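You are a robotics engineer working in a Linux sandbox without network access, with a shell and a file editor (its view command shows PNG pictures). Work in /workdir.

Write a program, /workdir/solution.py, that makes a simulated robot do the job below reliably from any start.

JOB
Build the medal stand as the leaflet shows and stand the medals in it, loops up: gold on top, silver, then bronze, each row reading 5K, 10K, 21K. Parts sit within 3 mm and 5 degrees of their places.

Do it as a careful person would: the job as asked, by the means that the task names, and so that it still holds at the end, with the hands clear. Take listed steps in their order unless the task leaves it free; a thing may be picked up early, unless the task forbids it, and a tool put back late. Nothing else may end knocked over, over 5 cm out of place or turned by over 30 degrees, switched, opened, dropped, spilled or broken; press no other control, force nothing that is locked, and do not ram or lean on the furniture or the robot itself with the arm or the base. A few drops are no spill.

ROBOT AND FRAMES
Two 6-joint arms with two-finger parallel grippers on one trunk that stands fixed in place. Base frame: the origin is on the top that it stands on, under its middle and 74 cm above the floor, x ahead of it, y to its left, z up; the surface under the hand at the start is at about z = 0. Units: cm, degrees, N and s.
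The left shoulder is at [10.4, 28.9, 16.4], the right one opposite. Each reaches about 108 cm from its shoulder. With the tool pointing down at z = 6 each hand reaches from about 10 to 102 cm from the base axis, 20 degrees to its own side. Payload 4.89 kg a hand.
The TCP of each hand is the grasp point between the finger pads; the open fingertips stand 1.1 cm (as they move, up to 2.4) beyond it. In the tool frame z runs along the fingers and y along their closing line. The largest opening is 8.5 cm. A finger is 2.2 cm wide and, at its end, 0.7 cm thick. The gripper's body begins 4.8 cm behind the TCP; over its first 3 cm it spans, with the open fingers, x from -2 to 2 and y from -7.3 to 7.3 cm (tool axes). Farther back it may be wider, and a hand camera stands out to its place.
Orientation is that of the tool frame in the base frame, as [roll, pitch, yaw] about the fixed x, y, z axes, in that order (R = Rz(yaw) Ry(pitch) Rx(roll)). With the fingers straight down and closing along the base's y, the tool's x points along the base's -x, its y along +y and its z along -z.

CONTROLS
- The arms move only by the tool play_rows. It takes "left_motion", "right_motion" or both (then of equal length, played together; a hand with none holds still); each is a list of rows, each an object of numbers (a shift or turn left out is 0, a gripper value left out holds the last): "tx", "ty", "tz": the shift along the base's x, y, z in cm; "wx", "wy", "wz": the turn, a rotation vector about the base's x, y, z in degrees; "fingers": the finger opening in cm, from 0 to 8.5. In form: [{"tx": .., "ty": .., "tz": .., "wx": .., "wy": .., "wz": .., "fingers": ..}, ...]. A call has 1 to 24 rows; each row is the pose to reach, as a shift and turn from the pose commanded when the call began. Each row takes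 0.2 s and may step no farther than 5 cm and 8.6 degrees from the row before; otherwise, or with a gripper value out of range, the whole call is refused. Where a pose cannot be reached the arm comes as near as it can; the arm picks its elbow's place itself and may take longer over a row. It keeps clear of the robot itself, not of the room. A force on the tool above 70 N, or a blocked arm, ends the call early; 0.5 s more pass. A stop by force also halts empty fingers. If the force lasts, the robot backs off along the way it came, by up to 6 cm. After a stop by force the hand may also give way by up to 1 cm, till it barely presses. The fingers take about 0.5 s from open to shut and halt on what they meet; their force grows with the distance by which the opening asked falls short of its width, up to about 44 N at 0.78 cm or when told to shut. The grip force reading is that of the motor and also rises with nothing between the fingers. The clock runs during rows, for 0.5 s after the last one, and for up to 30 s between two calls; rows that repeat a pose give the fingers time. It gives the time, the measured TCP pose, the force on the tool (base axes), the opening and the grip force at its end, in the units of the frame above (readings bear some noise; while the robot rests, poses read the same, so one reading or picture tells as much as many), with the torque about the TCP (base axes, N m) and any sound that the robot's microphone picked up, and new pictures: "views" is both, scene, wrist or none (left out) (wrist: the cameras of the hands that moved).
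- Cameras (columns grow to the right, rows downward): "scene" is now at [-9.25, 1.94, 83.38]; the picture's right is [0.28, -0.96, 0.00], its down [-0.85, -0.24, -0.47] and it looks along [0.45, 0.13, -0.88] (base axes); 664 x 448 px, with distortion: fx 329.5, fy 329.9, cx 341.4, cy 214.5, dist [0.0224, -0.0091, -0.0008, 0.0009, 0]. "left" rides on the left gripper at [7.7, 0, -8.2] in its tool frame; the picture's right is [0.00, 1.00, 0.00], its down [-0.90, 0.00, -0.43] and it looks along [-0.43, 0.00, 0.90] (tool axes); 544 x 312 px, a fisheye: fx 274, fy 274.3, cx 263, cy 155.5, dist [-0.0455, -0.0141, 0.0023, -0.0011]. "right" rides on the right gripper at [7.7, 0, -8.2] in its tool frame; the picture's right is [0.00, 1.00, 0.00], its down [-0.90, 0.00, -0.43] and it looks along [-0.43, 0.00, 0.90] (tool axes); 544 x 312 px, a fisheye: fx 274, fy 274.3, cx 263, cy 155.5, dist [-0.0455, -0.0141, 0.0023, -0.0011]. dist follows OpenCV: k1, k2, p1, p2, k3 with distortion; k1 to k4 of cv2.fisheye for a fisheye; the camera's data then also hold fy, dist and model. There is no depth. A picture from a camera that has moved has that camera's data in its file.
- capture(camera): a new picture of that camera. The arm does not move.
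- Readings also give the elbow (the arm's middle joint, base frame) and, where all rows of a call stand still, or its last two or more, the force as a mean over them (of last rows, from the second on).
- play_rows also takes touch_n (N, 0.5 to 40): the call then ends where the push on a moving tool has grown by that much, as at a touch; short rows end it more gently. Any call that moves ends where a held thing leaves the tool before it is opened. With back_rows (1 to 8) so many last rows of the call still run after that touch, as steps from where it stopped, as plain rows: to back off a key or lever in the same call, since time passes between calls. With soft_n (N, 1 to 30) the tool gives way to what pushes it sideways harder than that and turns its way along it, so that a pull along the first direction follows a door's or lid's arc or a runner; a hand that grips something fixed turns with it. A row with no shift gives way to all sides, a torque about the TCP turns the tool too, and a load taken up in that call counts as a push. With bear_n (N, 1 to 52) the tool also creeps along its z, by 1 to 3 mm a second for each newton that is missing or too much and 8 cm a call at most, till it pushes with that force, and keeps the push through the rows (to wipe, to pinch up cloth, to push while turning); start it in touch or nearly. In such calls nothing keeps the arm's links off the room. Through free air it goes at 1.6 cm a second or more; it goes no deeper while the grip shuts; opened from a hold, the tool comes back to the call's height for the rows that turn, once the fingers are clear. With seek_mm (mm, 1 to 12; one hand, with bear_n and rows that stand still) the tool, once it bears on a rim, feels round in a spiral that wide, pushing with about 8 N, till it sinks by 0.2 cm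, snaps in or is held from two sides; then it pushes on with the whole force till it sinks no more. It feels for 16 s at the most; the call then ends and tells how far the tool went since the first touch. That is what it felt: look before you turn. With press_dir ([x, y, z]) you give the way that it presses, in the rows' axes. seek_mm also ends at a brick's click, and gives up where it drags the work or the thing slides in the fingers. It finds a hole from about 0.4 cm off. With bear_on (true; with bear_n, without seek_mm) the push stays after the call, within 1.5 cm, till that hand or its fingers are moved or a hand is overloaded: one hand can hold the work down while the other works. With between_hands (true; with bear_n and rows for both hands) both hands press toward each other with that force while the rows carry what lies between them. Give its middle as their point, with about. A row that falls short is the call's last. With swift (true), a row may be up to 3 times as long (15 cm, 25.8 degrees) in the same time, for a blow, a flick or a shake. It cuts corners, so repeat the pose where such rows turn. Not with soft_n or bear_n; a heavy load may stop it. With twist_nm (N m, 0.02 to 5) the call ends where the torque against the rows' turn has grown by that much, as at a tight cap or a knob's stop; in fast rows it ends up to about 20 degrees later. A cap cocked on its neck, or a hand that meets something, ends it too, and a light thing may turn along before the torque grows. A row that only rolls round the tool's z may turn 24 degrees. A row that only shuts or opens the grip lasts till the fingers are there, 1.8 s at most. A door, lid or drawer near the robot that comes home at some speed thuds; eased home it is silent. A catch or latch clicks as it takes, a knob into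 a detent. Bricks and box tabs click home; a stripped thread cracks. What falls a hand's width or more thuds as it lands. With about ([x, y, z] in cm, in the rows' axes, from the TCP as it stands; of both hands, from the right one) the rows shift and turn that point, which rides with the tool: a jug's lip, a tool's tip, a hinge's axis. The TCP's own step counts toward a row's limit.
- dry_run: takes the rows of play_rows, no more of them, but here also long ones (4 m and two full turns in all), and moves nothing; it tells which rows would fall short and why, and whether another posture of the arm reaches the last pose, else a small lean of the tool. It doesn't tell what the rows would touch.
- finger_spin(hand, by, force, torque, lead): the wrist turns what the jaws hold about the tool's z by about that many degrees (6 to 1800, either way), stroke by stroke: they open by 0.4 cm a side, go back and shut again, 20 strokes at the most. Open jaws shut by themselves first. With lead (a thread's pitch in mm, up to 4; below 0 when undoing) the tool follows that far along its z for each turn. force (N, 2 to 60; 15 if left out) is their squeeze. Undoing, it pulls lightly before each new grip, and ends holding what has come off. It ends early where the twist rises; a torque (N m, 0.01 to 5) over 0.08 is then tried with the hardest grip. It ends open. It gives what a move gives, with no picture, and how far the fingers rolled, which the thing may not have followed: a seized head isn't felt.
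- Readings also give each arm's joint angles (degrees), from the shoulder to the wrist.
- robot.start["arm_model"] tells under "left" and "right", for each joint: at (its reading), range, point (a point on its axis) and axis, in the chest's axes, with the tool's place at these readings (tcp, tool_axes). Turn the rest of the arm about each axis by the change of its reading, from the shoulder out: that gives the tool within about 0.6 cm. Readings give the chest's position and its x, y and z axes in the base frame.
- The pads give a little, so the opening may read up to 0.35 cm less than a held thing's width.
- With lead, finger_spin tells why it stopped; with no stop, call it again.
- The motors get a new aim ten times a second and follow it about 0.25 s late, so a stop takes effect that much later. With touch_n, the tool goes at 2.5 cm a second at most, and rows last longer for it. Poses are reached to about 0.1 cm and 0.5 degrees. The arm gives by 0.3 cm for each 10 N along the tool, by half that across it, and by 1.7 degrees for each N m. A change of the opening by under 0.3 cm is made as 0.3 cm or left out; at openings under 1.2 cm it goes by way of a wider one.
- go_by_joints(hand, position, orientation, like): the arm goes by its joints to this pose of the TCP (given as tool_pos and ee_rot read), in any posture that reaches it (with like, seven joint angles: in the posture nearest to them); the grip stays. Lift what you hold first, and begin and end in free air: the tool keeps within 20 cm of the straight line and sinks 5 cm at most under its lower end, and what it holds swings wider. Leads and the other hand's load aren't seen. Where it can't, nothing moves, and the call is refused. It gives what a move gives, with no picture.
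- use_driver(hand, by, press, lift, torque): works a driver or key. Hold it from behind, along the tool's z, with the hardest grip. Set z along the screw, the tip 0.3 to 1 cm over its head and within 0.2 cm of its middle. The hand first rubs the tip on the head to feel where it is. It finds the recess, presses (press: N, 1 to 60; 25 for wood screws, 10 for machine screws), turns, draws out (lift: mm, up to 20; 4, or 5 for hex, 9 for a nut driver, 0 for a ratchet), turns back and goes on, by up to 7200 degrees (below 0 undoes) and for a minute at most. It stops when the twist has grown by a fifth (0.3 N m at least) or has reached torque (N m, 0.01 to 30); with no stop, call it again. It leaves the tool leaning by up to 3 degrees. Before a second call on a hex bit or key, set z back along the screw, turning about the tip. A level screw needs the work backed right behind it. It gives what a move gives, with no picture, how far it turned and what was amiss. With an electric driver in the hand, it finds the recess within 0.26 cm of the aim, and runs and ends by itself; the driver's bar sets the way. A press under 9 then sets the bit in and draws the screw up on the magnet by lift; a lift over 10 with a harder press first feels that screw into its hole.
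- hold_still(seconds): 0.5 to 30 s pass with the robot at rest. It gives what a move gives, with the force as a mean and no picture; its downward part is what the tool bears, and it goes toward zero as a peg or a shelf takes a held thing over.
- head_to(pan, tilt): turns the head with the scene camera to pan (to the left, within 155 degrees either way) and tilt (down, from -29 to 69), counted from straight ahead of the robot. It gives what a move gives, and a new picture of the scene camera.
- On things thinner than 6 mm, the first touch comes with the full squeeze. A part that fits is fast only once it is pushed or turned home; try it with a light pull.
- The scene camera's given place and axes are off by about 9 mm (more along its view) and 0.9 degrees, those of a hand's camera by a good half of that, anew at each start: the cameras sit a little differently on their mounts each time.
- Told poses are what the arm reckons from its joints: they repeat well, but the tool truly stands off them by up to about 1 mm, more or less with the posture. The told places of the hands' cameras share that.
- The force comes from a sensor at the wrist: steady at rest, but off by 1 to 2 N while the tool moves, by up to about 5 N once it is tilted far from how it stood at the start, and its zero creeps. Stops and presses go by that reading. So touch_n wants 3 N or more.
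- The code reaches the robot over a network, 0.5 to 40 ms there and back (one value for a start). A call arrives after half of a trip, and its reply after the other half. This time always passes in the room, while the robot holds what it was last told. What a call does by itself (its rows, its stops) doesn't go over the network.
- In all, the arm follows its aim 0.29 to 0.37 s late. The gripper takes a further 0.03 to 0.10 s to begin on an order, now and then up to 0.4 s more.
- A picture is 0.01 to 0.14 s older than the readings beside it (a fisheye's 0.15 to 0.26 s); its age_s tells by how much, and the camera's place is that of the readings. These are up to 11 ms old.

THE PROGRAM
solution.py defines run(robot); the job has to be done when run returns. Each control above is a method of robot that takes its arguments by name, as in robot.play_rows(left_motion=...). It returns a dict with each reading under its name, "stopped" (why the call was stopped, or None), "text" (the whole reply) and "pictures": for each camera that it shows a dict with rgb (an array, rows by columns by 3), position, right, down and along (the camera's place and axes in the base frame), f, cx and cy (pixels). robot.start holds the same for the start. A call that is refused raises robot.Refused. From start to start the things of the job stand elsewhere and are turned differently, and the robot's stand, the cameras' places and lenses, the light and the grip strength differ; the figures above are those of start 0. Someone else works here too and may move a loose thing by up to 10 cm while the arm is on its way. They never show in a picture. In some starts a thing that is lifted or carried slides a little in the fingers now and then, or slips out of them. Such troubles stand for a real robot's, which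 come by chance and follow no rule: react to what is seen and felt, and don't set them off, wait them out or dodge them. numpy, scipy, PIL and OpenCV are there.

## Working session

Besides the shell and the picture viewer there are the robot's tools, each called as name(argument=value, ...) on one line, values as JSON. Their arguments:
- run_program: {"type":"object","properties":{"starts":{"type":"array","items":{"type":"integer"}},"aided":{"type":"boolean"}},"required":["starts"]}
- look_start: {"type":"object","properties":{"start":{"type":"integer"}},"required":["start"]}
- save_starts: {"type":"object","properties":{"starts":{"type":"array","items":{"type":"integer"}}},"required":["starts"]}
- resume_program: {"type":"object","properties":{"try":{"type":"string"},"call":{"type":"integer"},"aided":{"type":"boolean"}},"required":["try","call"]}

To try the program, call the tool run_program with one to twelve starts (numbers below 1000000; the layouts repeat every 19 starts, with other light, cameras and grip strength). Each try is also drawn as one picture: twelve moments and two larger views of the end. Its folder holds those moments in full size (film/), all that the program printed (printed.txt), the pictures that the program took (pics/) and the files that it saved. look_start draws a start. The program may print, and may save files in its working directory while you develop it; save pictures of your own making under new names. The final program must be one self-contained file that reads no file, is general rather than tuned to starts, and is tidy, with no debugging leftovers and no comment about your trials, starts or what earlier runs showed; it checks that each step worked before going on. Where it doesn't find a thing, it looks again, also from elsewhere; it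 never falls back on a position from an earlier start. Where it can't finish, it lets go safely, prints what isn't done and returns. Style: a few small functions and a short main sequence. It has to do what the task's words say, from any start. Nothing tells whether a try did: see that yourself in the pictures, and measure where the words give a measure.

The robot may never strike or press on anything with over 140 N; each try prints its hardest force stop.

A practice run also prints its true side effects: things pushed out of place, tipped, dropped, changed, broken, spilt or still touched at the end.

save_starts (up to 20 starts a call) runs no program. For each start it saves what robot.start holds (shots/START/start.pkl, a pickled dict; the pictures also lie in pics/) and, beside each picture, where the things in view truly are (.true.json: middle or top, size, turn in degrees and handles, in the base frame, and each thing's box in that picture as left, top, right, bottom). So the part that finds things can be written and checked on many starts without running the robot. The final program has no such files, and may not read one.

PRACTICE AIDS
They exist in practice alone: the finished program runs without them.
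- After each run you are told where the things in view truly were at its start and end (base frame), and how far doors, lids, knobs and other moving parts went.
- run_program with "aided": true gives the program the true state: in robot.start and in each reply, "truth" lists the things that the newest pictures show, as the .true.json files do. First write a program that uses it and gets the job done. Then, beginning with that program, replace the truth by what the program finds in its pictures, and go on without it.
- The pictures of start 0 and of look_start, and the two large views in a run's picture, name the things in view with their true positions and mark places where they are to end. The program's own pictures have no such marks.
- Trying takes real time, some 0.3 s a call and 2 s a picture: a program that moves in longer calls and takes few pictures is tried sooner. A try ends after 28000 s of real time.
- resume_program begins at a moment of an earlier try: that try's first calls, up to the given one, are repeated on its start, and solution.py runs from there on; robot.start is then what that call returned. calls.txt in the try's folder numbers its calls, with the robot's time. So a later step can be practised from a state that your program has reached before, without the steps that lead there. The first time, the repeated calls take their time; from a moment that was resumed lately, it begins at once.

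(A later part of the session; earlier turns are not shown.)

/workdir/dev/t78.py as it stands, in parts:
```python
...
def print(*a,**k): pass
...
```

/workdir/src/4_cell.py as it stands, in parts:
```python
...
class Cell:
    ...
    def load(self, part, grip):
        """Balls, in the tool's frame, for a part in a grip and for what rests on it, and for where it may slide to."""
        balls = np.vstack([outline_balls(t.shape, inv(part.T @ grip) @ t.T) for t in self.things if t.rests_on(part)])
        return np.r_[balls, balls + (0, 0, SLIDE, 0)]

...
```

```bash
cd /workdir; R=runs/035_start1072; sed -n 66,236p $R/calls.txt | awk 'BEGIN{p=0}{printf "%s:%.1f%s ",$1,$2-p,($4=="play_rows"?"":substr($4,1,1)); p=$2}'; echo;  grep -v -E "look |check .* True" runs/037_start1072/dbg.txt | cut -c1-150 | sed -n 8,45p
```

```text
66:126.5 67:4.6 68:1.2 69:1.5 70:0.0c 71:1.8d 72:4.6 73:3.8 74:0.0d 75:0.0c 76:2.8 77:1.8 78:1.2 79:1.7 80:0.0d 81:3.8 82:5.0 83:0.0c 84:2.0 85:4.0 86:0.8 87:1.9 88:3.8 89:1.2 90:1.6 91:0.2d 92:2.8 93:0.0c 94:0.3d 95:4.8 96:0.8 97:0.0d 98:0.0c 99:2.8 100:1.8 101:1.2 102:1.6 103:0.1d 104:3.8 105:5.0 106:0.0c 107:2.2 108:3.6 109:0.8 110:2.0 111:3.8 112:1.2 113:1.6 114:0.2d 115:2.4 116:0.0c 117:0.2d 118:3.8 119:0.0c 120:0.5d 121:3.4 122:2.4 123:0.0d 124:0.0c 125:2.9 126:1.8 127:1.2 128:1.6 129:0.0d 130:4.6 131:1.0 132:5.0 133:0.0c 134:2.4 135:3.7 136:1.2 137:1.6 138:0.2d 139:3.0 140:1.3 141:0.0c 142:0.3d 143:4.6 144:2.0 145:2.9 146:0.0d 147:0.0c 148:2.8 149:1.8 150:0.0c 151:1.1 152:1.7 153:0.0d 154:4.6 155:2.6 156:4.1 157:0.0c 158:2.3 159:4.1 160:1.6 161:2.4 162:1.2 163:3.6 164:1.6 165:4.2 166:1.2 167:1.6 168:0.2d 169:3.4 170:0.0c 171:0.4d 172:4.8 173:2.0 174:2.9 175:0.0d 176:0.0c 177:2.8 178:1.9 179:0.0c 180:1.2 181:1.6 182:0.0d 183:4.7 184:2.6 185:2.9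 186:0.0c 187:2.3 188:3.9 189:1.6 190:1.7 191:1.2 192:4.1 193:1.2 194:1.7 195:0.1d 196:3.3 197:0.0c 198:0.5d 199:4.8 200:2.0 201:2.9 202:0.0d 203:0.0c 204:2.8 205:1.8 206:0.0c 207:1.5 208:1.6 209:0.1d 210:4.6 211:2.4 212:1.7 213:0.0c 214:2.5 215:4.6 216:1.2 217:1.6 218:0.2d 219:3.2 220:0.0c 221:0.7d 222:4.6 223:1.2 224:2.4 225:0.0d 226:0.0c 227:2.9 228:1.8 229:1.2 230:1.6 231:0.0d 232:3.8 233:1.2 234:0.1d 235:4.4 236:0.0c 
70 medals 2 [4 0 8 1 6 5 7 2 3] [0.82 0.83 0.81 0.77 0.71 0.9  0.59 0.84 0.9 ] True
74 side left [ 0. -0.  0.] 1.2 0
78  take 0.03 1.2
85  insert {(0, 0): 0.05}
88  hook True -0.13 -0.05 -0.05 [-0.3 -0.1 -0.2]
97 side left [ 0. -0.  0.] 1.2 0
101  take -0.01 1.2
110  slid 0.71
112  insert {(0, 0): -0.02}
115  hook True 0.4 -0.02 0.11 [ 0.   0.4 -0.2]
120   check side False 0.59 [-0.12  0.21  0.28] [-2.1  2.5  0.3]
127 title plate left [ 0. -0.  0.] 0.4 0
131  take -0.04 0.4
139  insert {(0, 0): 0.05}
150 rail left [ 0. -0.  0.] 2.6 0
155  take -0.03 2.59
163  insert {(0, 0): -0.05}
173 rail left [ 0. -0.  0.] 2.6 0
178  take -0.04 2.59
186  insert {(0, 0): 0.21}
196 rail left [ 0. -0.  0.] 2.6 0
201  take 0.01 2.59
211  slid -0.02
213  insert {(0, 0): 0.54, (-0.12, 0.0): -0.04}
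222 gold 5K medal left [ 0. -0.  0.] 0.4 0
226  take 0.03 0.4
233  insert {(0, 0): 0.01}
244 gold 10K medal left [-19.   0. 179.] 0.4 0
248  take 0.07 0.4
256  insert {(0, 0): -0.01}
266 gold 21K medal left [ 0. -0.  0.] 0.4 0
270  take 0.05 0.4
278  insert {(0, 0): -0.02}
288 silver 5K medal left [ 0. -0.  0.] 0.4 0
292  take -0.02 0.4
300  insert {(0, 0): 0.01}
310 silver 10K medal left [ 0. -0.  0.] 0.4 0
314  take 0.04 0.4
```

resume_program(try="035_start1072", call=229)

```text
start 1072: the program ran to its end; ended at 420 s after 0 calls; force stops 2, the hardest at 70 N; side effects: md goldk is still touched; picture: runs/041_start1072/film.png
truly, at the start (base frame, cm): medal stand base middle [32.2, 3.1, 1.0], turned -174.0 degrees; stepped side middle [35.0, 26.4, 6.1], turned -95.0 degrees; stepped side middle [34.5, 21.4, 6.1], turned -95.0 degrees; slotted rail middle [39.9, 32.7, 1.4], turned -1.0 degrees; slotted rail middle [34.5, 43.0, 1.4], turned 6.0 degrees; slotted rail middle [39.7, 55.5, 1.4], turned -177.0 degrees; title plate middle [24.2, -28.9, 2.3], turned -117.0 degrees; round bronze medal middle [33.2, -33.4, 3.5], turned -117.0 degrees; six sided bronze medal middle [34.7, -41.3, 3.4], turned -117.0 degrees; square bronze medal middle [31.6, -25.4, 3.3], turned -117.0 degrees; round silver medal middle [40.5, -29.9, 3.5], turned -117.0 degrees; six sided silver medal middle [25.8, -36.8, 3.4], turned -117.0 degrees; square silver medal middle [36.0, -27.7, 3.3], turned -117.0 degrees; round gold medal middle [28.7, -31.1, 3.5], turned -117.0 degrees; six sided gold medal middle [30.3, -39.1, 3.4], turned -117.0 degrees; square gold medal middle [37.6, -35.6, 3.3], turned -117.0 degrees
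truly, at the end (base frame, cm): medal stand base middle [32.2, 3.0, 1.0], turned -174.0 degrees; stepped side middle [43.3, 2.7, 6.1], turned -174.0 degrees; stepped side middle [21.4, 0.3, 6.1], turned -174.0 degrees; slotted rail middle [32.9, -3.4, 11.1], turned -174.0 degrees; slotted rail middle [32.4, 1.5, 8.1], turned -174.0 degrees; slotted rail middle [31.8, 6.5, 5.1], turned 6.0 degrees; title plate middle [31.3, 11.4, 2.7], turned -174.0 degrees; round bronze medal middle [33.2, -33.4, 3.5], turned -117.0 degrees; six sided bronze medal middle [34.7, -41.3, 3.4], turned -117.0 degrees; square bronze medal middle [31.6, -25.4, 3.3], turned -117.0 degrees; round silver medal middle [40.5, -29.9, 3.5], turned -117.0 degrees; six sided silver medal middle [25.8, -36.8, 3.4], turned -117.0 degrees; square silver medal middle [36.0, -27.7, 3.3], turned -117.0 degrees; round gold medal middle [28.7, -31.1, 3.5], turned -116.0 degrees; six sided gold medal middle [30.3, -39.1, 3.4], turned -117.0 degrees; square gold medal middle [37.6, -35.6, 3.3], turned -117.0 degrees
None | clock: 420.0
left_tool_pos: [28.76, -31.07, 6.14]
left_ee_rot: [-179.8, -0.3, 63.6]
left_force: [-0.1, -0.1, 0.8]
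left_mean force: [-0.12, -0.28, 0.69]
left_torque: [0.0, -0.05, -0.01]
left_width: 0.4
left_grip_force: 26.7
left_joint angles: [62.7, 44.6, 0.0, 69.9, 114.2, 90.1, -53.7]
left_elbow: [19.1, 15.21, 46.67]
right_tool_pos: [-7.44, -21.97, 57.16]
right_ee_rot: [180.0, 0.2, -90.2]
right_force: [-0.3, 0.4, 0.1]
right_mean force: [-0.37, 0.36, 0.24]
right_torque: [-0.06, -0.05, 0.01]
right_width: 1.2
right_grip_force: 0.1
right_joint angles: [90.1, -26.1, 0.0, 73.0, 47.2, 90.0, 0.3]
right_elbow: [5.3, -60.68, 54.59]
left joints allow a turn about the tool's z of: [120.0, -230.0]
chest
```

```bash
cd /workdir; cat > solution.py <<'EOF'
def run(robot):
    print(robot.start['stopped'], '|', robot.start['text'][:330])
EOF
```

```text
(no output)
```

resume_program(try="035_start1072", call=111)

```text
start 1072: the program ran to its end; ended at 213 s after 0 calls; force stops 0; side effects: md side1 is still touched; picture: runs/042_start1072/film.png
truly, at the start (base frame, cm): medal stand base middle [32.2, 3.1, 1.0], turned -174.0 degrees; stepped side middle [35.0, 26.4, 6.1], turned -95.0 degrees; stepped side middle [34.5, 21.4, 6.1], turned -95.0 degrees; slotted rail middle [39.9, 32.7, 1.4], turned -1.0 degrees; slotted rail middle [34.5, 43.0, 1.4], turned 6.0 degrees; slotted rail middle [39.7, 55.5, 1.4], turned -177.0 degrees; title plate middle [24.2, -28.9, 2.3], turned -117.0 degrees; round bronze medal middle [33.2, -33.4, 3.5], turned -117.0 degrees; six sided bronze medal middle [34.7, -41.3, 3.4], turned -117.0 degrees; square bronze medal middle [31.6, -25.4, 3.3], turned -117.0 degrees; round silver medal middle [40.5, -29.9, 3.5], turned -117.0 degrees; six sided silver medal middle [25.8, -36.8, 3.4], turned -117.0 degrees; square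 silver medal middle [36.0, -27.7, 3.3], turned -117.0 degrees; round gold medal middle [28.7, -31.1, 3.5], turned -117.0 degrees; six sided gold medal middle [30.3, -39.1, 3.4], turned -117.0 degrees; square gold medal middle [37.6, -35.6, 3.3], turned -117.0 degrees
truly, at the end (base frame, cm): medal stand base middle [32.2, 3.0, 1.0], turned -174.0 degrees; stepped side middle [43.3, 2.7, 6.1], turned -173.0 degrees; stepped side middle [21.4, 0.2, 6.1], turned -174.0 degrees; slotted rail middle [39.9, 32.7, 1.4], turned -1.0 degrees; slotted rail middle [34.5, 43.0, 1.4], turned 6.0 degrees; slotted rail middle [39.7, 55.5, 1.4], turned -177.0 degrees; title plate middle [24.2, -28.9, 2.3], turned -117.0 degrees; round bronze medal middle [33.2, -33.4, 3.5], turned -117.0 degrees; six sided bronze medal middle [34.7, -41.3, 3.4], turned -117.0 degrees; square bronze medal middle [31.6, -25.4, 3.3], turned -117.0 degrees; round silver medal middle [40.5, -29.9, 3.5], turned -117.0 degrees; six sided silver medal middle [25.8, -36.8, 3.4], turned -117.0 degrees; square silver medal middle [36.0, -27.7, 3.3], turned -117.0 degrees; round gold medal middle [28.7, -31.1, 3.5], turned -117.0 degrees; six sided gold medal middle [30.3, -39.1, 3.4], turned -117.0 degrees; square gold medal middle [37.6, -35.6, 3.3], turned -117.0 degrees
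stopped in row 16 (left hand): the force on the tool changed by as much as was asked; the commanded pose now lies on the row's line, as far along as the tool got | clock: 213.2
left_tool_pos: [21.74, -2.25, 8.7]
left_ee_rot: [-179.9, -0.1, 96.3]
left_force: [0.0, -0.4, 0.2]
left_torque: [0.0, -0.06, 0.02]
left_width: 1.2
left_grip_force: 29.8
left_joint angles: [53.8, 7.3, 0.0, 123.5, 130.7, 90.0, -29.8]
left_elbow: [8.6, 37.18, 58.61]
right_tool_pos: [-7.44, -21.96, 57.12]
right_ee_rot: [
```

resume_program(try="035_start1072", call=166)

```text
start 1072: the program ran to its end; ended at 311 s after 0 calls; force stops 1, the hardest at 70 N; side effects: none; picture: runs/043_start1072/film.png
truly, at the start (base frame, cm): medal stand base middle [32.2, 3.1, 1.0], turned -174.0 degrees; stepped side middle [35.0, 26.4, 6.1], turned -95.0 degrees; stepped side middle [34.5, 21.4, 6.1], turned -95.0 degrees; slotted rail middle [39.9, 32.7, 1.4], turned -1.0 degrees; slotted rail middle [34.5, 43.0, 1.4], turned 6.0 degrees; slotted rail middle [39.7, 55.5, 1.4], turned -177.0 degrees; title plate middle [24.2, -28.9, 2.3], turned -117.0 degrees; round bronze medal middle [33.2, -33.4, 3.5], turned -117.0 degrees; six sided bronze medal middle [34.7, -41.3, 3.4], turned -117.0 degrees; square bronze medal middle [31.6, -25.4, 3.3], turned -117.0 degrees; round silver medal middle [40.5, -29.9, 3.5], turned -117.0 degrees; six sided silver medal middle [25.8, -36.8, 3.4], turned -117.0 degrees; square silver medal middle [36.0, -27.7, 3.3], turned -117.0 degrees; round gold medal middle [28.7, -31.1, 3.5], turned -117.0 degrees; six sided gold medal middle [30.3, -39.1, 3.4], turned -117.0 degrees; square gold medal middle [37.6, -35.6, 3.3], turned -117.0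 degrees
truly, at the end (base frame, cm): medal stand base middle [32.2, 3.0, 1.0], turned -174.0 degrees; stepped side middle [43.3, 2.7, 6.1], turned -173.0 degrees; stepped side middle [21.4, 0.3, 6.1], turned -174.0 degrees; slotted rail middle [39.9, 32.7, 1.4], turned -1.0 degrees; slotted rail middle [34.5, 43.0, 1.4], turned 6.0 degrees; slotted rail middle [31.8, 6.5, 5.1], turned 6.0 degrees; title plate middle [31.3, 11.4, 2.7], turned -174.0 degrees; round bronze medal middle [33.2, -33.4, 3.5], turned -117.0 degrees; six sided bronze medal middle [34.7, -41.3, 3.4], turned -117.0 degrees; square bronze medal middle [31.6, -25.4, 3.3], turned -117.0 degrees; round silver medal middle [40.5, -29.9, 3.5], turned -117.0 degrees; six sided silver medal middle [25.8, -36.8, 3.4], turned -117.0 degrees; square silver medal middle [36.0, -27.7, 3.3], turned -117.0 degrees; round gold medal middle [28.7, -31.1, 3.5], turned -117.0 degrees; six sided gold medal middle [30.3, -39.1, 3.4], turned -117.0 degrees; square gold medal middle [37.6, -35.6, 3.3], turned -117.0 degrees
None | clock: 311.1
left_tool_pos: [31.77, 6.5, 7.13]
left_ee_rot: [-179.9, -0.2, 6.4]
left_force: [-0.2, -0.3, 0.0]
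left_mean force: [-0.38, -0.19, 0.22]
left_torque: [0.03, 0.0, -0.01]
left_width: 3.44
left_grip_force: 0.1
left_joint angles: [36.4, 5.1, 0.0, 129.3, 134.4, 90.2, -137.2]
left_elbow: [8.6, 39.21, 58.67]
right_tool_pos:
```

resume_program(try="035_start1072", call=159)

```text
start 1072: the program ran to its end; ended at 295 s after 0 calls; force stops 1, the hardest at 70 N; side effects: md rail2 is still touched; picture: runs/044_start1072/film.png
truly, at the start (base frame, cm): medal stand base middle [32.2, 3.1, 1.0], turned -174.0 degrees; stepped side middle [35.0, 26.4, 6.1], turned -95.0 degrees; stepped side middle [34.5, 21.4, 6.1], turned -95.0 degrees; slotted rail middle [39.9, 32.7, 1.4], turned -1.0 degrees; slotted rail middle [34.5, 43.0, 1.4], turned 6.0 degrees; slotted rail middle [39.7, 55.5, 1.4], turned -177.0 degrees; title plate middle [24.2, -28.9, 2.3], turned -117.0 degrees; round bronze medal middle [33.2, -33.4, 3.5], turned -117.0 degrees; six sided bronze medal middle [34.7, -41.3, 3.4], turned -117.0 degrees; square bronze medal middle [31.6, -25.4, 3.3], turned -117.0 degrees; round silver medal middle [40.5, -29.9, 3.5], turned -117.0 degrees; six sided silver medal middle [25.8, -36.8, 3.4], turned -117.0 degrees; square silver medal middle [36.0, -27.7, 3.3], turned -117.0 degrees; round gold medal middle [28.7, -31.1, 3.5], turned -117.0 degrees; six sided gold medal middle [30.3, -39.1, 3.4], turned -117.0 degrees; square gold medal middle [37.6, -35.6, 3.3], turned -117.0 degrees
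truly, at the end (base frame, cm): medal stand base middle [32.2, 3.0, 1.0], turned -174.0 degrees; stepped side middle [43.3, 2.7, 6.1], turned -173.0 degrees; stepped side middle [21.4, 0.3, 6.1], turned -174.0 degrees; slotted rail middle [39.9, 32.7, 1.4], turned -1.0 degrees; slotted rail middle [34.5, 43.0, 1.4], turned 6.0 degrees; slotted rail middle [31.8, 6.5, 5.5], turned 6.0 degrees; title plate middle [31.3, 11.4, 2.7], turned -174.0 degrees; round bronze medal middle [33.2, -33.4, 3.5], turned -117.0 degrees; six sided bronze medal middle [34.7, -41.3, 3.4], turned -117.0 degrees; square bronze medal middle [31.6, -25.4, 3.3], turned -117.0 degrees; round silver medal middle [40.5, -29.9, 3.5], turned -117.0 degrees; six sided silver medal middle [25.8, -36.8, 3.4], turned -117.0 degrees; square silver medal middle [36.0, -27.7, 3.3], turned -117.0 degrees; round gold medal middle [28.7, -31.1, 3.5], turned -117.0 degrees; six sided gold medal middle [30.3, -39.1, 3.4], turned -117.0 degrees; square gold medal middle [37.6, -35.6, 3.3], turned -117.0 degrees
stopped in row 18 (left hand): the force on the tool changed by as much as was asked; the commanded pose now lies on the row's line, as far along as the tool got | clock: 295.3
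left_tool_pos: [31.81, 6.48, 7.49]
left_ee_rot: [179.8, 0.2, 6.0]
left_force: [-0.2, -0.6, -1.0]
left_torque: [0.07, -0.02, 0.01]
left_width: 2.59
left_grip_force: 29.8
left_joint angles: [36.1, 4.6, 0.0, 129.0, 133.7, 89.8, -137.9]
left_elbow: [8.4, 39.38, 58.81]
right_tool_pos: [-7.44, -21.96, 57.12]
right_ee_rot:
```

resume_program(try="035_start1072", call=160)

```text
start 1072: the program ran to its end; ended at 297 s after 0 calls; force stops 0; side effects: md rail2 is still touched; picture: runs/045_start1072/film.png
truly, at the start (base frame, cm): medal stand base middle [32.2, 3.1, 1.0], turned -174.0 degrees; stepped side middle [35.0, 26.4, 6.1], turned -95.0 degrees; stepped side middle [34.5, 21.4, 6.1], turned -95.0 degrees; slotted rail middle [39.9, 32.7, 1.4], turned -1.0 degrees; slotted rail middle [34.5, 43.0, 1.4], turned 6.0 degrees; slotted rail middle [39.7, 55.5, 1.4], turned -177.0 degrees; title plate middle [24.2, -28.9, 2.3], turned -117.0 degrees; round bronze medal middle [33.2, -33.4, 3.5], turned -117.0 degrees; six sided bronze medal middle [34.7, -41.3, 3.4], turned -117.0 degrees; square bronze medal middle [31.6, -25.4, 3.3], turned -117.0 degrees; round silver medal middle [40.5, -29.9, 3.5], turned -117.0 degrees; six sided silver medal middle [25.8, -36.8, 3.4], turned -117.0 degrees; square silver medal middle [36.0, -27.7, 3.3], turned -117.0 degrees; round gold medal middle [28.7, -31.1, 3.5], turned -117.0 degrees; six sided gold medal middle [30.3, -39.1, 3.4], turned -117.0 degrees; square gold medal middle [37.6, -35.6, 3.3], turned -117.0 degrees
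truly, at the end (base frame, cm): medal stand base middle [32.2, 3.0, 1.0], turned -174.0 degrees; stepped side middle [43.3, 2.7, 6.1], turned -173.0 degrees; stepped side middle [21.4, 0.3, 6.1], turned -174.0 degrees; slotted rail middle [39.9, 32.7, 1.4], turned -1.0 degrees; slotted rail middle [34.5, 43.0, 1.4], turned 6.0 degrees; slotted rail middle [31.5, 6.1, 7.3], turned 6.0 degrees; title plate middle [31.3, 11.4, 2.7], turned -174.0 degrees; round bronze medal middle [33.2, -33.4, 3.5], turned -117.0 degrees; six sided bronze medal middle [34.7, -41.3, 3.4], turned -117.0 degrees; square bronze medal middle [31.6, -25.4, 3.3], turned -117.0 degrees; round silver medal middle [40.5, -29.9, 3.5], turned -117.0 degrees; six sided silver medal middle [25.8, -36.8, 3.4], turned -117.0 degrees; square silver medal middle [36.0, -27.7, 3.3], turned -117.0 degrees; round gold medal middle [28.7, -31.1, 3.5], turned -117.0 degrees; six sided gold medal middle [30.3, -39.1, 3.4], turned -117.0 degrees; square gold medal middle [37.6, -35.6, 3.3], turned -117.0 degrees
None | clock: 296.9
left_tool_pos: [31.48, 6.06, 9.32]
left_ee_rot: [-179.9, -0.4, 6.5]
left_force: [-0.4, -0.3, -1.3]
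left_torque: [0.04, -0.01, -0.02]
left_width: 2.59
left_grip_force: 29.8
left_joint angles: [37.2, 2.7, 0.0, 127.6, 130.6, 90.4, -136.3]
left_elbow: [7.2, 40.18, 58.91]
right_tool_pos: [-7.44, -21.96, 57.12]
right_ee_r
```

resume_program(try="035_start1072", call=158)

```text
start 1072: the program ran to its end; ended at 288 s after 0 calls; force stops 1, the hardest at 70 N; side effects: none; picture: runs/046_start1072/film.png
truly, at the start (base frame, cm): medal stand base middle [32.2, 3.1, 1.0], turned -174.0 degrees; stepped side middle [35.0, 26.4, 6.1], turned -95.0 degrees; stepped side middle [34.5, 21.4, 6.1], turned -95.0 degrees; slotted rail middle [39.9, 32.7, 1.4], turned -1.0 degrees; slotted rail middle [34.5, 43.0, 1.4], turned 6.0 degrees; slotted rail middle [39.7, 55.5, 1.4], turned -177.0 degrees; title plate middle [24.2, -28.9, 2.3], turned -117.0 degrees; round bronze medal middle [33.2, -33.4, 3.5], turned -117.0 degrees; six sided bronze medal middle [34.7, -41.3, 3.4], turned -117.0 degrees; square bronze medal middle [31.6, -25.4, 3.3], turned -117.0 degrees; round silver medal middle [40.5, -29.9, 3.5], turned -117.0 degrees; six sided silver medal middle [25.8, -36.8, 3.4], turned -117.0 degrees; square silver medal middle [36.0, -27.7, 3.3], turned -117.0 degrees; round gold medal middle [28.7, -31.1, 3.5], turned -117.0 degrees; six sided gold medal middle [30.3, -39.1, 3.4], turned -117.0 degrees; square gold medal middle [37.6, -35.6, 3.3], turned -117.0 degrees
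truly, at the end (base frame, cm): medal stand base middle [32.2, 3.0, 1.0], turned -174.0 degrees; stepped side middle [43.3, 2.7, 6.1], turned -173.0 degrees; stepped side middle [21.4, 0.2, 6.1], turned -174.0 degrees; slotted rail middle [39.9, 32.7, 1.4], turned -1.0 degrees; slotted rail middle [34.5, 43.0, 1.4], turned 6.0 degrees; slotted rail middle [39.9, 55.2, 1.4], turned -177.0 degrees; title plate middle [31.3, 11.4, 2.7], turned -174.0 degrees; round bronze medal middle [33.2, -33.4, 3.5], turned -117.0 degrees; six sided bronze medal middle [34.7, -41.3, 3.4], turned -117.0 degrees; square bronze medal middle [31.6, -25.4, 3.3], turned -117.0 degrees; round silver medal middle [40.5, -29.9, 3.5], turned -117.0 degrees; six sided silver medal middle [25.8, -36.8, 3.4], turned -117.0 degrees; square silver medal middle [36.0, -27.7, 3.3], turned -117.0 degrees; round gold medal middle [28.7, -31.1, 3.5], turned -117.0 degrees; six sided gold medal middle [30.3, -39.1, 3.4], turned -117.0 degrees; square gold medal middle [37.6, -35.6, 3.3], turned -117.0 degrees
None | clock: 288.1
left_tool_pos: [30.8, 35.48, 9.1]
left_ee_rot: [-179.7, -0.4, 107.1]
left_force: [-0.6, 0.0, 0.5]
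left_mean force: [-0.22, -0.34, 0.27]
left_torque: [-0.01, -0.07, 0.01]
left_width: 0.0
left_grip_force: 24.5
left_joint angles: [-16.4, -31.1, 0.0, 150.8, 119.4, 90.4, -89.2]
left_elbow: [-14.9, 35.11, 52.77]
right_too
```

```bash
cd /workdir; cat > dev/t79.py <<'EOF'
import pickle,glob,collections,re
C=collections.Counter(); ex={}
for f in sorted(glob.glob('/workdir/runs/0[23]*/log.pkl')):
    L=pickle.load(open(f,'rb'))
    for n,name,kw,text in L['events']:
        for l in text.split('\n'):
            if not re.match(r'(clock|left_|right_|chest|head|left joints|right joints)',l):
                k=re.sub(r'-?[\d.]+','#',l)[:150].replace('left','H').replace('right','H'); C[k]+=1; ex[k]=(f.split('/')[-2],n)
for k,v in C.most_common(30): print(v,k,ex[k])
EOF
python3 dev/t79.py
```

```text
5482 taken ('037_start1072', 486)
1098 stopped in row # (H hand): the force on the tool changed by as much as was asked; the commanded pose now lies on the row's line, as far along as th ('037_start1072', 370)
383 stopped in row # (H hand): the force on the tool changed by as much as was asked; the commanded pose now lies on the row's line, as far along as t ('037_start1072', 473)
62 heard: thud ('030_start1046', 257)
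27 stopped in row # (H hand): the held thing H the tool; the commanded pose is now the measured one ('037_start1072', 414)
6 the H tool went since the first touch: [#, #, #] ('034_start1053', 308)
4 stopped in row # (H hand): it sank and bears again, or is held from two sides; the commanded pose is now the measured one ('034_start1052', 194)
1 heard: thud, thud ('021_start36', 472)
```

resume_program(try="035_start1072", call=134)

```text
start 1072: the program ran to its end; ended at 249 s after 0 calls; force stops 0; side effects: md title is still touched; picture: runs/047_start1072/film.png
truly, at the start (base frame, cm): medal stand base middle [32.2, 3.1, 1.0], turned -174.0 degrees; stepped side middle [35.0, 26.4, 6.1], turned -95.0 degrees; stepped side middle [34.5, 21.4, 6.1], turned -95.0 degrees; slotted rail middle [39.9, 32.7, 1.4], turned -1.0 degrees; slotted rail middle [34.5, 43.0, 1.4], turned 6.0 degrees; slotted rail middle [39.7, 55.5, 1.4], turned -177.0 degrees; title plate middle [24.2, -28.9, 2.3], turned -117.0 degrees; round bronze medal middle [33.2, -33.4, 3.5], turned -117.0 degrees; six sided bronze medal middle [34.7, -41.3, 3.4], turned -117.0 degrees; square bronze medal middle [31.6, -25.4, 3.3], turned -117.0 degrees; round silver medal middle [40.5, -29.9, 3.5], turned -117.0 degrees; six sided silver medal middle [25.8, -36.8, 3.4], turned -117.0 degrees; square silver medal middle [36.0, -27.7, 3.3], turned -117.0 degrees; round gold medal middle [28.7, -31.1, 3.5], turned -117.0 degrees; six sided gold medal middle [30.3, -39.1, 3.4], turned -117.0 degrees; square gold medal middle [37.6, -35.6, 3.3], turned -117.0 degrees
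truly, at the end (base frame, cm): medal stand base middle [32.2, 3.0, 1.0], turned -174.0 degrees; stepped side middle [43.3, 2.7, 6.1], turned -173.0 degrees; stepped side middle [21.4, 0.2, 6.1], turned -174.0 degrees; slotted rail middle [39.9, 32.7, 1.4], turned -1.0 degrees; slotted rail middle [34.5, 43.0, 1.4], turned 6.0 degrees; slotted rail middle [39.7, 55.5, 1.4], turned -177.0 degrees; title plate middle [31.3, 11.4, 4.3], turned -174.0 degrees; round bronze medal middle [33.2, -33.4, 3.5], turned -117.0 degrees; six sided bronze medal middle [34.7, -41.3, 3.4], turned -117.0 degrees; square bronze medal middle [31.6, -25.4, 3.3], turned -117.0 degrees; round silver medal middle [40.5, -29.9, 3.5], turned -117.0 degrees; six sided silver medal middle [25.8, -36.8, 3.4], turned -117.0 degrees; square silver medal middle [36.0, -27.7, 3.3], turned -117.0 degrees; round gold medal middle [28.7, -31.1, 3.5], turned -117.0 degrees; six sided gold medal middle [30.3, -39.1, 3.4], turned -117.0 degrees; square gold medal middle [37.6, -35.6, 3.3], turned -117.0 degrees
None | clock: 249.4
left_tool_pos: [31.26, 11.46, 6.78]
left_ee_rot: [179.9, 0.2, 6.4]
left_force: [-0.5, -0.3, 0.2]
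left_mean force: [-0.5, -0.39, 0.31]
left_torque: [0.04, -0.06, 0.01]
left_width: 0.4
left_grip_force: 26.4
left_joint angles: [30.5, -0.3, 0.0, 135.6, 135.2, 89.8, -143.1]
left_elbow: [5.5, 41.51, 58.87]
right_tool_pos:
```

```bash
cd /workdir; sed -n 80,200p src/4_cell.py
```

```text
                   (balls[:, 2] - balls[:, 3]).min(), (self.walls - balls[:, :2] - balls[:, 3:]).min())

    def route(self, arm, start, goal, load=NOTHING, partner=None, part=None, need=0.3):
        """Poses from start to goal: up, over by the joints and down till just above the parts; and the rest."""
        load, found = np.r_[load, finger_balls(arm.width)], []
        parts = [t for t in self.things
                 if t.shape.holds and not isinstance(t.root.holder, Arm) and not t.rests_on(part)]
        tallest = max([0] + [apply(t.T, t.shape.corners)[:, 2].max() for t in parts])
        least = [max(0, tallest + 1.5 - (moved_balls(T, load)[:, 2] - load[:, 3]).min()) for T in (start, goal)]
        for height, heading in DETOURS:
            top, over = (raised(T, max(up, height - T[2, 3])) for T, up in zip((start, goal), least))
            upright = [arm.joints(T) for T in line(start, top, 4) + line(goal, over, 4)]
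            a, b = arm.joints(top), arm.joints(over)
            room = self.clearance(arm, upright, load, partner, part, low=True) + 0.3
            if room > need:
                via = [] if heading is None else [PARKED + (arm.inward * heading, 0, 0, 0, 0, (a[5] + b[5]) / 2)]
                joints = np.vstack([sweep(p, q)[1:] for p, q in zip([a] + via, via + [b])])
                room = min(room + 1, self.clearance(arm, joints, load, partner, part))
                found += [(room - height / 60, top, joints)] * int(room > need)
            if room > 2.5 or height == 57 and found:
                break
        if not found:
            return None
        poses, (top, joints) = [start], best_first(found)[0]
        for T in [top] + [arm.body(q)[0] for q in joints] + [raised(goal, least[1])]:
            poses += line(poses[-1], T, 4.5, 8)
        return poses[1:], line(poses[-1], goal, 1.5) if least[1] else []

    def go(self, arm, goal, fingers=None):
        """Takes the tool to a pose by a clear way, if there is one; down among the parts it goes by feel."""
        part, start = self.held(arm), arm.T
        load, need = (self.load(part, inv(part.place)), 0) if part else (NOTHING, 0.3)
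        route = self.route(arm, start, goal, load, self.other(arm).balls(), need=need)
        if not route or not arm.can_play(thinned(route[0] + route[1], 24)):
            return False
        free, low = route
        if arm.play(free + [goal] * 2 * (not low), fingers) or low and arm.play(low + [goal] * 2, touch_n=8):
            reached = np.argmin([norm(T - arm.T) for T in free])
            arm.move(([start] + free)[max(reached - 1, 0)], step=1.5)
            raise Astray('something is in the way')
        return True

    def park(self, arm):
        """Folds the arm upright, turned inward as far as it can go."""
        for heading in (90, 60, 30, 0, -30, -60):
            goal = arm.body(PARKED + (arm.inward * heading, 0, 0, 0, 0, 0))[0]
            if norm(goal - arm.T) < 1 or self.go(arm, goal):
                arm.parked = arm.balls()
                return

    def use(self, arm):
        """Gets the other arm out of this one's way."""
        if arm is not self.active:
            self.park(self.other(arm))
            self.active = arm

    def view(self, target, eyes):
        """A picture of a point from one of these places, or None. A hand with a part takes it, staying upright."""
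        busy, options = [arm for arm in self.arms if self.held(arm)], []
        leans = [0 * X] if busy else [0 * X, 20 * X, -20 * X, 20 * Y, -20 * Y]
        for arm, eye, yaw, lean in itertools.product(busy or self.arms, eyes, range(0, 360, 15), leans):
            T = flat(*eye, yaw) @ pose(turn=lean) @ DOWN @ pose(-CAMERA[:3, 3])
            x, y, z = apply(inv(T @ CAMERA), target)
            across, down, joints = np.degrees(np.arctan2(x, z)), np.degrees(np.arctan2(y, z)), arm.joints(T)
            if abs(across) < 33 and -22 < down < 3 and self.clearance(arm, joints, finger_balls(arm.width)) > 2:
                travel = np.abs(joints - arm.joints(arm.T)).max() if arm is self.active else 400
                options.append((abs(down + 10) + 0.3 * abs(across) + 0.2 * norm(lean) + 0.2 * travel, arm, T))
        for _, arm, T in sorted(options, key=lambda option: option[0])[:8]:
            self.use(arm)
            if self.go(arm, T, None if busy else 1.2):
                shot = self.shoot(arm)
                shot.hands += [box for t in self.things if t.rests_on(arm) for box in t.boxes(0.5)]
                return shot

    def views(self, target, distance, height, bearings):
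        """Pictures of a point from about these bearings, as far as they can be had."""
        shots = (self.view(target, around(target, distance, height, bearing + np.array([0, -18, 18]))
                           + around(target, distance, height + 6, [bearing])) for bearing in bearings)
        return [shot for shot in shots if shot]
```

resume_program(try="035_start1072", call=151)

```text
start 1072: the program ran to its end; ended at 276 s after 0 calls; force stops 1, the hardest at 70 N; side effects: md rail2 is still touched; picture: runs/048_start1072/film.png
truly, at the start (base frame, cm): medal stand base middle [32.2, 3.1, 1.0], turned -174.0 degrees; stepped side middle [35.0, 26.4, 6.1], turned -95.0 degrees; stepped side middle [34.5, 21.4, 6.1], turned -95.0 degrees; slotted rail middle [39.9, 32.7, 1.4], turned -1.0 degrees; slotted rail middle [34.5, 43.0, 1.4], turned 6.0 degrees; slotted rail middle [39.7, 55.5, 1.4], turned -177.0 degrees; title plate middle [24.2, -28.9, 2.3], turned -117.0 degrees; round bronze medal middle [33.2, -33.4, 3.5], turned -117.0 degrees; six sided bronze medal middle [34.7, -41.3, 3.4], turned -117.0 degrees; square bronze medal middle [31.6, -25.4, 3.3], turned -117.0 degrees; round silver medal middle [40.5, -29.9, 3.5], turned -117.0 degrees; six sided silver medal middle [25.8, -36.8, 3.4], turned -117.0 degrees; square silver medal middle [36.0, -27.7, 3.3], turned -117.0 degrees; round gold medal middle [28.7, -31.1, 3.5], turned -117.0 degrees; six sided gold medal middle [30.3, -39.1, 3.4], turned -117.0 degrees; square gold medal middle [37.6, -35.6, 3.3], turned -117.0 degrees
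truly, at the end (base frame, cm): medal stand base middle [32.2, 3.0, 1.0], turned -174.0 degrees; stepped side middle [43.3, 2.7, 6.1], turned -173.0 degrees; stepped side middle [21.4, 0.2, 6.1], turned -174.0 degrees; slotted rail middle [39.9, 32.7, 1.4], turned -1.0 degrees; slotted rail middle [34.5, 43.0, 1.4], turned 6.0 degrees; slotted rail middle [39.7, 55.5, 1.4], turned -177.0 degrees; title plate middle [31.3, 11.4, 2.7], turned -174.0 degrees; round bronze medal middle [33.2, -33.4, 3.5], turned -117.0 degrees; six sided bronze medal middle [34.7, -41.3, 3.4], turned -117.0 degrees; square bronze medal middle [31.6, -25.4, 3.3], turned -117.0 degrees; round silver medal middle [40.5, -29.9, 3.5], turned -117.0 degrees; six sided silver medal middle [25.8, -36.8, 3.4], turned -117.0 degrees; square silver medal middle [36.0, -27.7, 3.3], turned -117.0 degrees; round gold medal middle [28.7, -31.1, 3.5], turned -117.0 degrees; six sided gold medal middle [30.3, -39.1, 3.4], turned -117.0 degrees; square gold medal middle [37.6, -35.6, 3.3], turned -117.0 degrees
stopped in row 2 (left hand): the force on the tool passed its limit at 70 N (the readings are from after the stop); the commanded pose is now the measured one | clock: 275.9
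left_tool_pos: [39.69, 55.55, 3.43]
left_ee_rot: [-179.9, -0.1, -176.5]
left_force: [-0.4, -1.1, 1.4]
left_mean force: [-1.3, -0.83, 2.82]
left_torque: [0.08, 0.11, 0.03]
left_width: 2.59
left_grip_force: 30.1
left_joint angles: [-43.6, 0.2, 0.0, 142.7, 142.7, 90.0, -40.1]
left_elbow: [6.6, 41.61, 58.87]
right_tool_
```

```bash
cd /workdir; cat > solution.py <<'EOF'
import numpy as np
def run(robot):
    r = robot.play_rows(left_motion=[{'fingers': 3.4}])
    p0 = np.array(r['left_tool_pos'])
    for rep in range(4):
        for name, seq in (('shut', [0, 0]), ('two', [2.5, 0, 0]), ('three', [2.9, 2.5, 2.1, 0])):
            c = r['clock']
            r = robot.play_rows(left_motion=[{'fingers': f} for f in seq])
            print(name, round(r['clock'] - c, 1), (r['stopped'] or '')[28:80], r['left_force'], r['left_width'], r['left_grip_force'], r['left_tool_pos'])
            r = robot.play_rows(left_motion=[{'fingers': 3.4}] * 2)
            d = p0 - r['left_tool_pos'] + (0, [0, 0.1, -0.1, 0][rep], 0)
            r = robot.play_rows(left_motion=[dict(tx=d[0], ty=d[1], tz=d[2])] * 2)
EOF
```

```text
(no output)
```

resume_program(try="035_start1072", call=150)

```text
start 1072: the program ran to its end; ended at 320 s after 37 calls; force stops 0; side effects: none; picture: runs/049_start1072/film.png
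truly, at the start (base frame, cm): medal stand base middle [32.2, 3.1, 1.0], turned -174.0 degrees; stepped side middle [35.0, 26.4, 6.1], turned -95.0 degrees; stepped side middle [34.5, 21.4, 6.1], turned -95.0 degrees; slotted rail middle [39.9, 32.7, 1.4], turned -1.0 degrees; slotted rail middle [34.5, 43.0, 1.4], turned 6.0 degrees; slotted rail middle [39.7, 55.5, 1.4], turned -177.0 degrees; title plate middle [24.2, -28.9, 2.3], turned -117.0 degrees; round bronze medal middle [33.2, -33.4, 3.5], turned -117.0 degrees; six sided bronze medal middle [34.7, -41.3, 3.4], turned -117.0 degrees; square bronze medal middle [31.6, -25.4, 3.3], turned -117.0 degrees; round silver medal middle [40.5, -29.9, 3.5], turned -117.0 degrees; six sided silver medal middle [25.8, -36.8, 3.4], turned -117.0 degrees; square silver medal middle [36.0, -27.7, 3.3], turned -117.0 degrees; round gold medal middle [28.7, -31.1, 3.5], turned -117.0 degrees; six sided gold medal middle [30.3, -39.1, 3.4], turned -117.0 degrees; square gold medal middle [37.6, -35.6, 3.3], turned -117.0 degrees
truly, at the end (base frame, cm): medal stand base middle [32.2, 3.0, 1.0], turned -174.0 degrees; stepped side middle [43.3, 2.7, 6.1], turned -173.0 degrees; stepped side middle [21.4, 0.2, 6.1], turned -174.0 degrees; slotted rail middle [39.9, 32.7, 1.4], turned -1.0 degrees; slotted rail middle [34.5, 43.0, 1.4], turned 6.0 degrees; slotted rail middle [39.7, 55.4, 1.4], turned -176.0 degrees; title plate middle [31.3, 11.4, 2.7], turned -174.0 degrees; round bronze medal middle [33.2, -33.4, 3.5], turned -117.0 degrees; six sided bronze medal middle [34.7, -41.3, 3.4], turned -117.0 degrees; square bronze medal middle [31.6, -25.4, 3.3], turned -117.0 degrees; round silver medal middle [40.5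, -29.9, 3.5], turned -117.0 degrees; six sided silver medal middle [25.8, -36.8, 3.4], turned -117.0 degrees; square silver medal middle [36.0, -27.7, 3.3], turned -117.0 degrees; round gold medal middle [28.7, -31.1, 3.5], turned -117.0 degrees; six sided gold medal middle [30.3, -39.1, 3.4], turned -117.0 degrees; square gold medal middle [37.6, -35.6, 3.3], turned -117.0 degrees
shut 1.3  [-0.7, -0.6, -0.1] 2.59 30.2 [39.68, 55.56, 3.44]
two 1.4  [-0.9, -0.5, 1.0] 2.59 28.7 [39.68, 55.54, 3.45]
three 2.4  [-0.4, -0.6, 0.1] 2.59 29.0 [39.7, 55.57, 3.46]
shut 1.2  [-0.9, -0.3, 0.1] 2.59 30.0 [39.7, 55.58, 3.47]
two 1.2  [-0.3, -0.3, 1.4] 2.59 30.1 [39.57, 55.64, 3.5]
three 1.6  [-0.9, -0.5, 0.8] 2.59 29.6 [39.68, 55.64, 3.48]
shut 1.2  [0.0, -0.4, 0.2] 2.59 29.5 [39.67, 55.63, 3.39]
two 1.6  [-0.7, -0.9, 1.7] 2.59 29.2 [39.71, 55.48, 3.51]
three 1.6  [-0.2, -0.6, 0.1] 2.59 29.5 [39.68, 55.47, 3.38]
shut 1.2  [-0.5, -0.2, -0.1] 2.59 29.5 [39.68, 55.48, 3.4]
two 1.6  [-0.9, -0.9, 1.1] 2.59 29.3 [39.69, 55.48, 3.49]
three 1.6  [-0.1, -0.4, 0.4] 2.59 29.7 [39.72, 55.47, 3.41]
```

```bash
cd /workdir; cat > solution.py <<'EOF'
import numpy as np
def run(robot):
    for seq in [[0, 0]] * 12:
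        r = robot.play_rows(left_motion=[{'fingers': f} for f in seq])
        print(seq, (r['stopped'] or '')[28:80], r['left_force'], r['left_width'], r['left_grip_force'], r['left_tool_pos'])
        r = robot.play_rows(left_motion=[{'fingers': 3.4}] * 2)
        d = np.array([39.69, 55.55, 3.38]) - r['left_tool_pos']
        r = robot.play_rows(left_motion=[dict(tx=d[0], ty=d[1], tz=d[2])] * 2)
EOF
```

```text
(no output)
```

resume_program(try="035_start1072", call=150)

```text
start 1072: the program ran to its end; ended at 316 s after 36 calls; force stops 1, the hardest at 70 N; side effects: none; picture: runs/050_start1072/film.png
truly, at the start (base frame, cm): medal stand base middle [32.2, 3.1, 1.0], turned -174.0 degrees; stepped side middle [35.0, 26.4, 6.1], turned -95.0 degrees; stepped side middle [34.5, 21.4, 6.1], turned -95.0 degrees; slotted rail middle [39.9, 32.7, 1.4], turned -1.0 degrees; slotted rail middle [34.5, 43.0, 1.4], turned 6.0 degrees; slotted rail middle [39.7, 55.5, 1.4], turned -177.0 degrees; title plate middle [24.2, -28.9, 2.3], turned -117.0 degrees; round bronze medal middle [33.2, -33.4, 3.5], turned -117.0 degrees; six sided bronze medal middle [34.7, -41.3, 3.4], turned -117.0 degrees; square bronze medal middle [31.6, -25.4, 3.3], turned -117.0 degrees; round silver medal middle [40.5, -29.9, 3.5], turned -117.0 degrees; six sided silver medal middle [25.8, -36.8, 3.4], turned -117.0 degrees; square silver medal middle [36.0, -27.7, 3.3], turned -117.0 degrees; round gold medal middle [28.7, -31.1, 3.5], turned -117.0 degrees; six sided gold medal middle [30.3, -39.1, 3.4], turned -117.0 degrees; square gold medal middle [37.6, -35.6, 3.3], turned -117.0 degrees
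truly, at the end (base frame, cm): medal stand base middle [32.2, 3.0, 1.0], turned -174.0 degrees; stepped side middle [43.3, 2.7, 6.1], turned -173.0 degrees; stepped side middle [21.4, 0.2, 6.1], turned -174.0 degrees; slotted rail middle [39.9, 32.7, 1.4], turned -1.0 degrees; slotted rail middle [34.5, 43.0, 1.4], turned 6.0 degrees; slotted rail middle [39.7, 55.5, 1.4], turned -177.0 degrees; title plate middle [31.3, 11.4, 2.7], turned -174.0 degrees; round bronze medal middle [33.2, -33.4, 3.5], turned -117.0 degrees; six sided bronze medal middle [34.7, -41.3, 3.4], turned -117.0 degrees; square bronze medal middle [31.6, -25.4, 3.3], turned -117.0 degrees; round silver medal middle [40.5, -29.9, 3.5], turned -117.0 degrees; six sided silver medal middle [25.8, -36.8, 3.4], turned -117.0 degrees; square silver medal middle [36.0, -27.7, 3.3], turned -117.0 degrees; round gold medal middle [28.7, -31.1, 3.5], turned -117.0 degrees; six sided gold medal middle [30.3, -39.1, 3.4], turned -117.0 degrees; square gold medal middle [37.6, -35.6, 3.3], turned -117.0 degrees
[0, 0] : the force on the tool passed its limit at 70 N (th [-0.4, -1.1, 1.4] 2.59 29.7 [39.69, 55.55, 3.43]
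[0, 0]  [-0.1, -0.4, 0.7] 2.59 29.7 [39.68, 55.54, 3.45]
[0, 0]  [-0.2, -0.9, 1.8] 2.59 29.5 [39.69, 55.54, 3.38]
[0, 0]  [-0.5, -0.6, 1.2] 2.59 29.7 [39.68, 55.54, 3.38]
[0, 0]  [-0.4, -0.6, 0.1] 2.59 30.1 [39.66, 55.61, 3.39]
[0, 0]  [0.3, -0.5, 1.0] 2.59 30.0 [39.68, 55.5, 3.38]
[0, 0]  [-1.1, -0.3, 0.2] 2.59 29.8 [39.69, 55.6, 3.38]
[0, 0]  [0.0, 0.3, 0.1] 2.59 30.3 [39.67, 55.5, 3.37]
[0, 0]  [-0.3, -0.4, 0.4] 2.59 30.4 [39.7, 55.61, 3.36]
[0, 0]  [-0.5, 0.0, -0.2] 2.59 29.7 [39.69, 55.49, 3.36]
[0, 0]  [-0.4, -0.3, 0.4] 2.59 29.5 [39.69, 55.59, 3.35]
[0, 0]  [-0.6, -0.7, 0.8] 2.59 30.0 [39.72, 55.5, 3.35]
```

```bash
cd /workdir; cat > solution.py <<'EOF'
import numpy as np, collections
def run(robot):
    r = robot.play_rows(left_motion=[{'fingers': f} for f in (2.5, 0, 0)])
    print('first', r['stopped'])
    C = collections.Counter()
    for rep in range(6):
      for touch in (8, 20, 35):
        for name, seq in (('shut', [0] * 6), ('two', [2.5] * 3 + [0] * 4), ('near', [2.7] * 3 + [0] * 4), ('firm', [1.8] * 6)):
            r = robot.play_rows(left_motion=[{'fingers': 3.4}] * 2)
            d = np.array([39.69, 55.55, 3.38]) - r['left_tool_pos']
            r = robot.play_rows(left_motion=[dict(tx=d[0], ty=d[1], tz=d[2])] * 2)
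            r = robot.play_rows(left_motion=[{'fingers': f, 'tz': -0.012 * (i + 1)} for i, f in enumerate(seq)], touch_n=touch)
            C[name, touch] += bool(r['stopped'])
    print(sorted(C.items()))
EOF
```

```text
(no output)
```

resume_program(try="035_start1072", call=150)

```text
start 1072: the program ran to its end; ended at 602 s after 217 calls; force stops 0; side effects: md rail2 is still touched; picture: runs/051_start1072/film.png
truly, at the start (base frame, cm): medal stand base middle [32.2, 3.1, 1.0], turned -174.0 degrees; stepped side middle [35.0, 26.4, 6.1], turned -95.0 degrees; stepped side middle [34.5, 21.4, 6.1], turned -95.0 degrees; slotted rail middle [39.9, 32.7, 1.4], turned -1.0 degrees; slotted rail middle [34.5, 43.0, 1.4], turned 6.0 degrees; slotted rail middle [39.7, 55.5, 1.4], turned -177.0 degrees; title plate middle [24.2, -28.9, 2.3], turned -117.0 degrees; round bronze medal middle [33.2, -33.4, 3.5], turned -117.0 degrees; six sided bronze medal middle [34.7, -41.3, 3.4], turned -117.0 degrees; square bronze medal middle [31.6, -25.4, 3.3], turned -117.0 degrees; round silver medal middle [40.5, -29.9, 3.5], turned -117.0 degrees; six sided silver medal middle [25.8, -36.8, 3.4], turned -117.0 degrees; square silver medal middle [36.0, -27.7, 3.3], turned -117.0 degrees; round gold medal middle [28.7, -31.1, 3.5], turned -117.0 degrees; six sided gold medal middle [30.3, -39.1, 3.4], turned -117.0 degrees; square gold medal middle [37.6, -35.6, 3.3], turned -117.0 degrees
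truly, at the end (base frame, cm): medal stand base middle [32.2, 3.0, 1.0], turned -174.0 degrees; stepped side middle [43.3, 2.7, 6.1], turned -173.0 degrees; stepped side middle [21.4, 0.2, 6.1], turned -174.0 degrees; slotted rail middle [39.9, 32.7, 1.4], turned -1.0 degrees; slotted rail middle [34.5, 43.0, 1.4], turned 6.0 degrees; slotted rail middle [39.4, 55.5, 1.4], turned -177.0 degrees; title plate middle [31.3, 11.4, 2.7], turned -174.0 degrees; round bronze medal middle [33.2, -33.4, 3.5], turned -117.0 degrees; six sided bronze medal middle [34.7, -41.3, 3.4], turned -117.0 degrees; square bronze medal middle [31.6, -25.4, 3.3], turned -117.0 degrees; round silver medal middle [40.5, -29.9, 3.5], turned -117.0 degrees; six sided silver medal middle [25.8, -36.8, 3.4], turned -117.0 degrees; square silver medal middle [36.0, -27.7, 3.3], turned -117.0 degrees; round gold medal middle [28.7, -31.1, 3.5], turned -117.0 degrees; six sided gold medal middle [30.3, -39.1, 3.4], turned -117.0 degrees; square gold medal middle [37.6, -35.6, 3.3], turned -117.0 degrees
first None
[(('firm', 8), 0), (('firm', 20), 0), (('firm', 35), 0), (('near', 8), 0), (('near', 20), 0), (('near', 35), 0), (('shut', 8), 0), (('shut', 20), 0), (('shut', 35), 0), (('two', 8), 0), (('two', 20), 0), (('two', 35), 0)]
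```

```bash
cd /workdir; cat > solution.py <<'EOF'
import numpy as np, collections
def run(robot):
    C = collections.Counter(); rng = np.random.default_rng(1)
    r = robot.play_rows(left_motion=[{'fingers': f} for f in (2.5, 0, 0)])
    for rep in range(150):
        for name, seq in (('shut', [0, 0]), ('two', [2.5, 0, 0])):
            d = 0.5 * (np.array([39.69, 55.55, 3.38]) - r['left_tool_pos']) + rng.normal(size=3) * (0.05, 0.08, 0.03)
            w = 0.5 * ((-176.5 - r['left_ee_rot'][2] + 180) % 360 - 180) + rng.normal() * 0.4
            r = robot.play_rows(left_motion=[{'fingers': 3.4}] * 2 + [dict(tx=d[0], ty=d[1], tz=d[2], wz=w)] * 2)
            if r['stopped']: print('open', r['stopped'][:80])
            r = robot.play_rows(left_motion=[{'fingers': f} for f in seq])
            if r['stopped']:
                print(rep, name, d.round(2), r['stopped'][28:80]); C[name] += 1
    print(C, r['left_tool_pos'], r['left_ee_rot'])
EOF
```

```text
(no output)
```

resume_program(try="035_start1072", call=150)

```text
start 1072: the program ran to its end; ended at 1190 s after 601 calls; force stops 1, the hardest at 70 N; side effects: md rail2 is still touched; picture: runs/052_start1072/film.png
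truly, at the start (base frame, cm): medal stand base middle [32.2, 3.1, 1.0], turned -174.0 degrees; stepped side middle [35.0, 26.4, 6.1], turned -95.0 degrees; stepped side middle [34.5, 21.4, 6.1], turned -95.0 degrees; slotted rail middle [39.9, 32.7, 1.4], turned -1.0 degrees; slotted rail middle [34.5, 43.0, 1.4], turned 6.0 degrees; slotted rail middle [39.7, 55.5, 1.4], turned -177.0 degrees; title plate middle [24.2, -28.9, 2.3], turned -117.0 degrees; round bronze medal middle [33.2, -33.4, 3.5], turned -117.0 degrees; six sided bronze medal middle [34.7, -41.3, 3.4], turned -117.0 degrees; square bronze medal middle [31.6, -25.4, 3.3], turned -117.0 degrees; round silver medal middle [40.5, -29.9, 3.5], turned -117.0 degrees; six sided silver medal middle [25.8, -36.8, 3.4], turned -117.0 degrees; square silver medal middle [36.0, -27.7, 3.3], turned -117.0 degrees; round gold medal middle [28.7, -31.1, 3.5], turned -117.0 degrees; six sided gold medal middle [30.3, -39.1, 3.4], turned -117.0 degrees; square gold medal middle [37.6, -35.6, 3.3], turned -117.0 degrees
truly, at the end (base frame, cm): medal stand base middle [32.2, 3.0, 1.0], turned -174.0 degrees; stepped side middle [43.3, 2.7, 6.1], turned -173.0 degrees; stepped side middle [21.4, 0.2, 6.1], turned -174.0 degrees; slotted rail middle [39.9, 32.7, 1.4], turned -1.0 degrees; slotted rail middle [34.5, 43.0, 1.4], turned 6.0 degrees; slotted rail middle [39.4, 55.4, 1.4], turned -176.0 degrees; title plate middle [31.3, 11.4, 2.7], turned -174.0 degrees; round bronze medal middle [33.2, -33.4, 3.5], turned -117.0 degrees; six sided bronze medal middle [34.7, -41.3, 3.4], turned -117.0 degrees; square bronze medal middle [31.6, -25.4, 3.3], turned -117.0 degrees; round silver medal middle [40.5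, -29.9, 3.5], turned -117.0 degrees; six sided silver medal middle [25.8, -36.8, 3.4], turned -117.0 degrees; square silver medal middle [36.0, -27.7, 3.3], turned -117.0 degrees; round gold medal middle [28.7, -31.1, 3.5], turned -117.0 degrees; six sided gold medal middle [30.3, -39.1, 3.4], turned -117.0 degrees; square gold medal middle [37.6, -35.6, 3.3], turned -117.0 degrees
132 shut [-0.04  0.11  0.02] : the force on the tool passed its limit at 70 N (th
Counter({'shut': 1}) [39.64, 55.44, 3.38] [-179.8, 0.1, -176.1]
```

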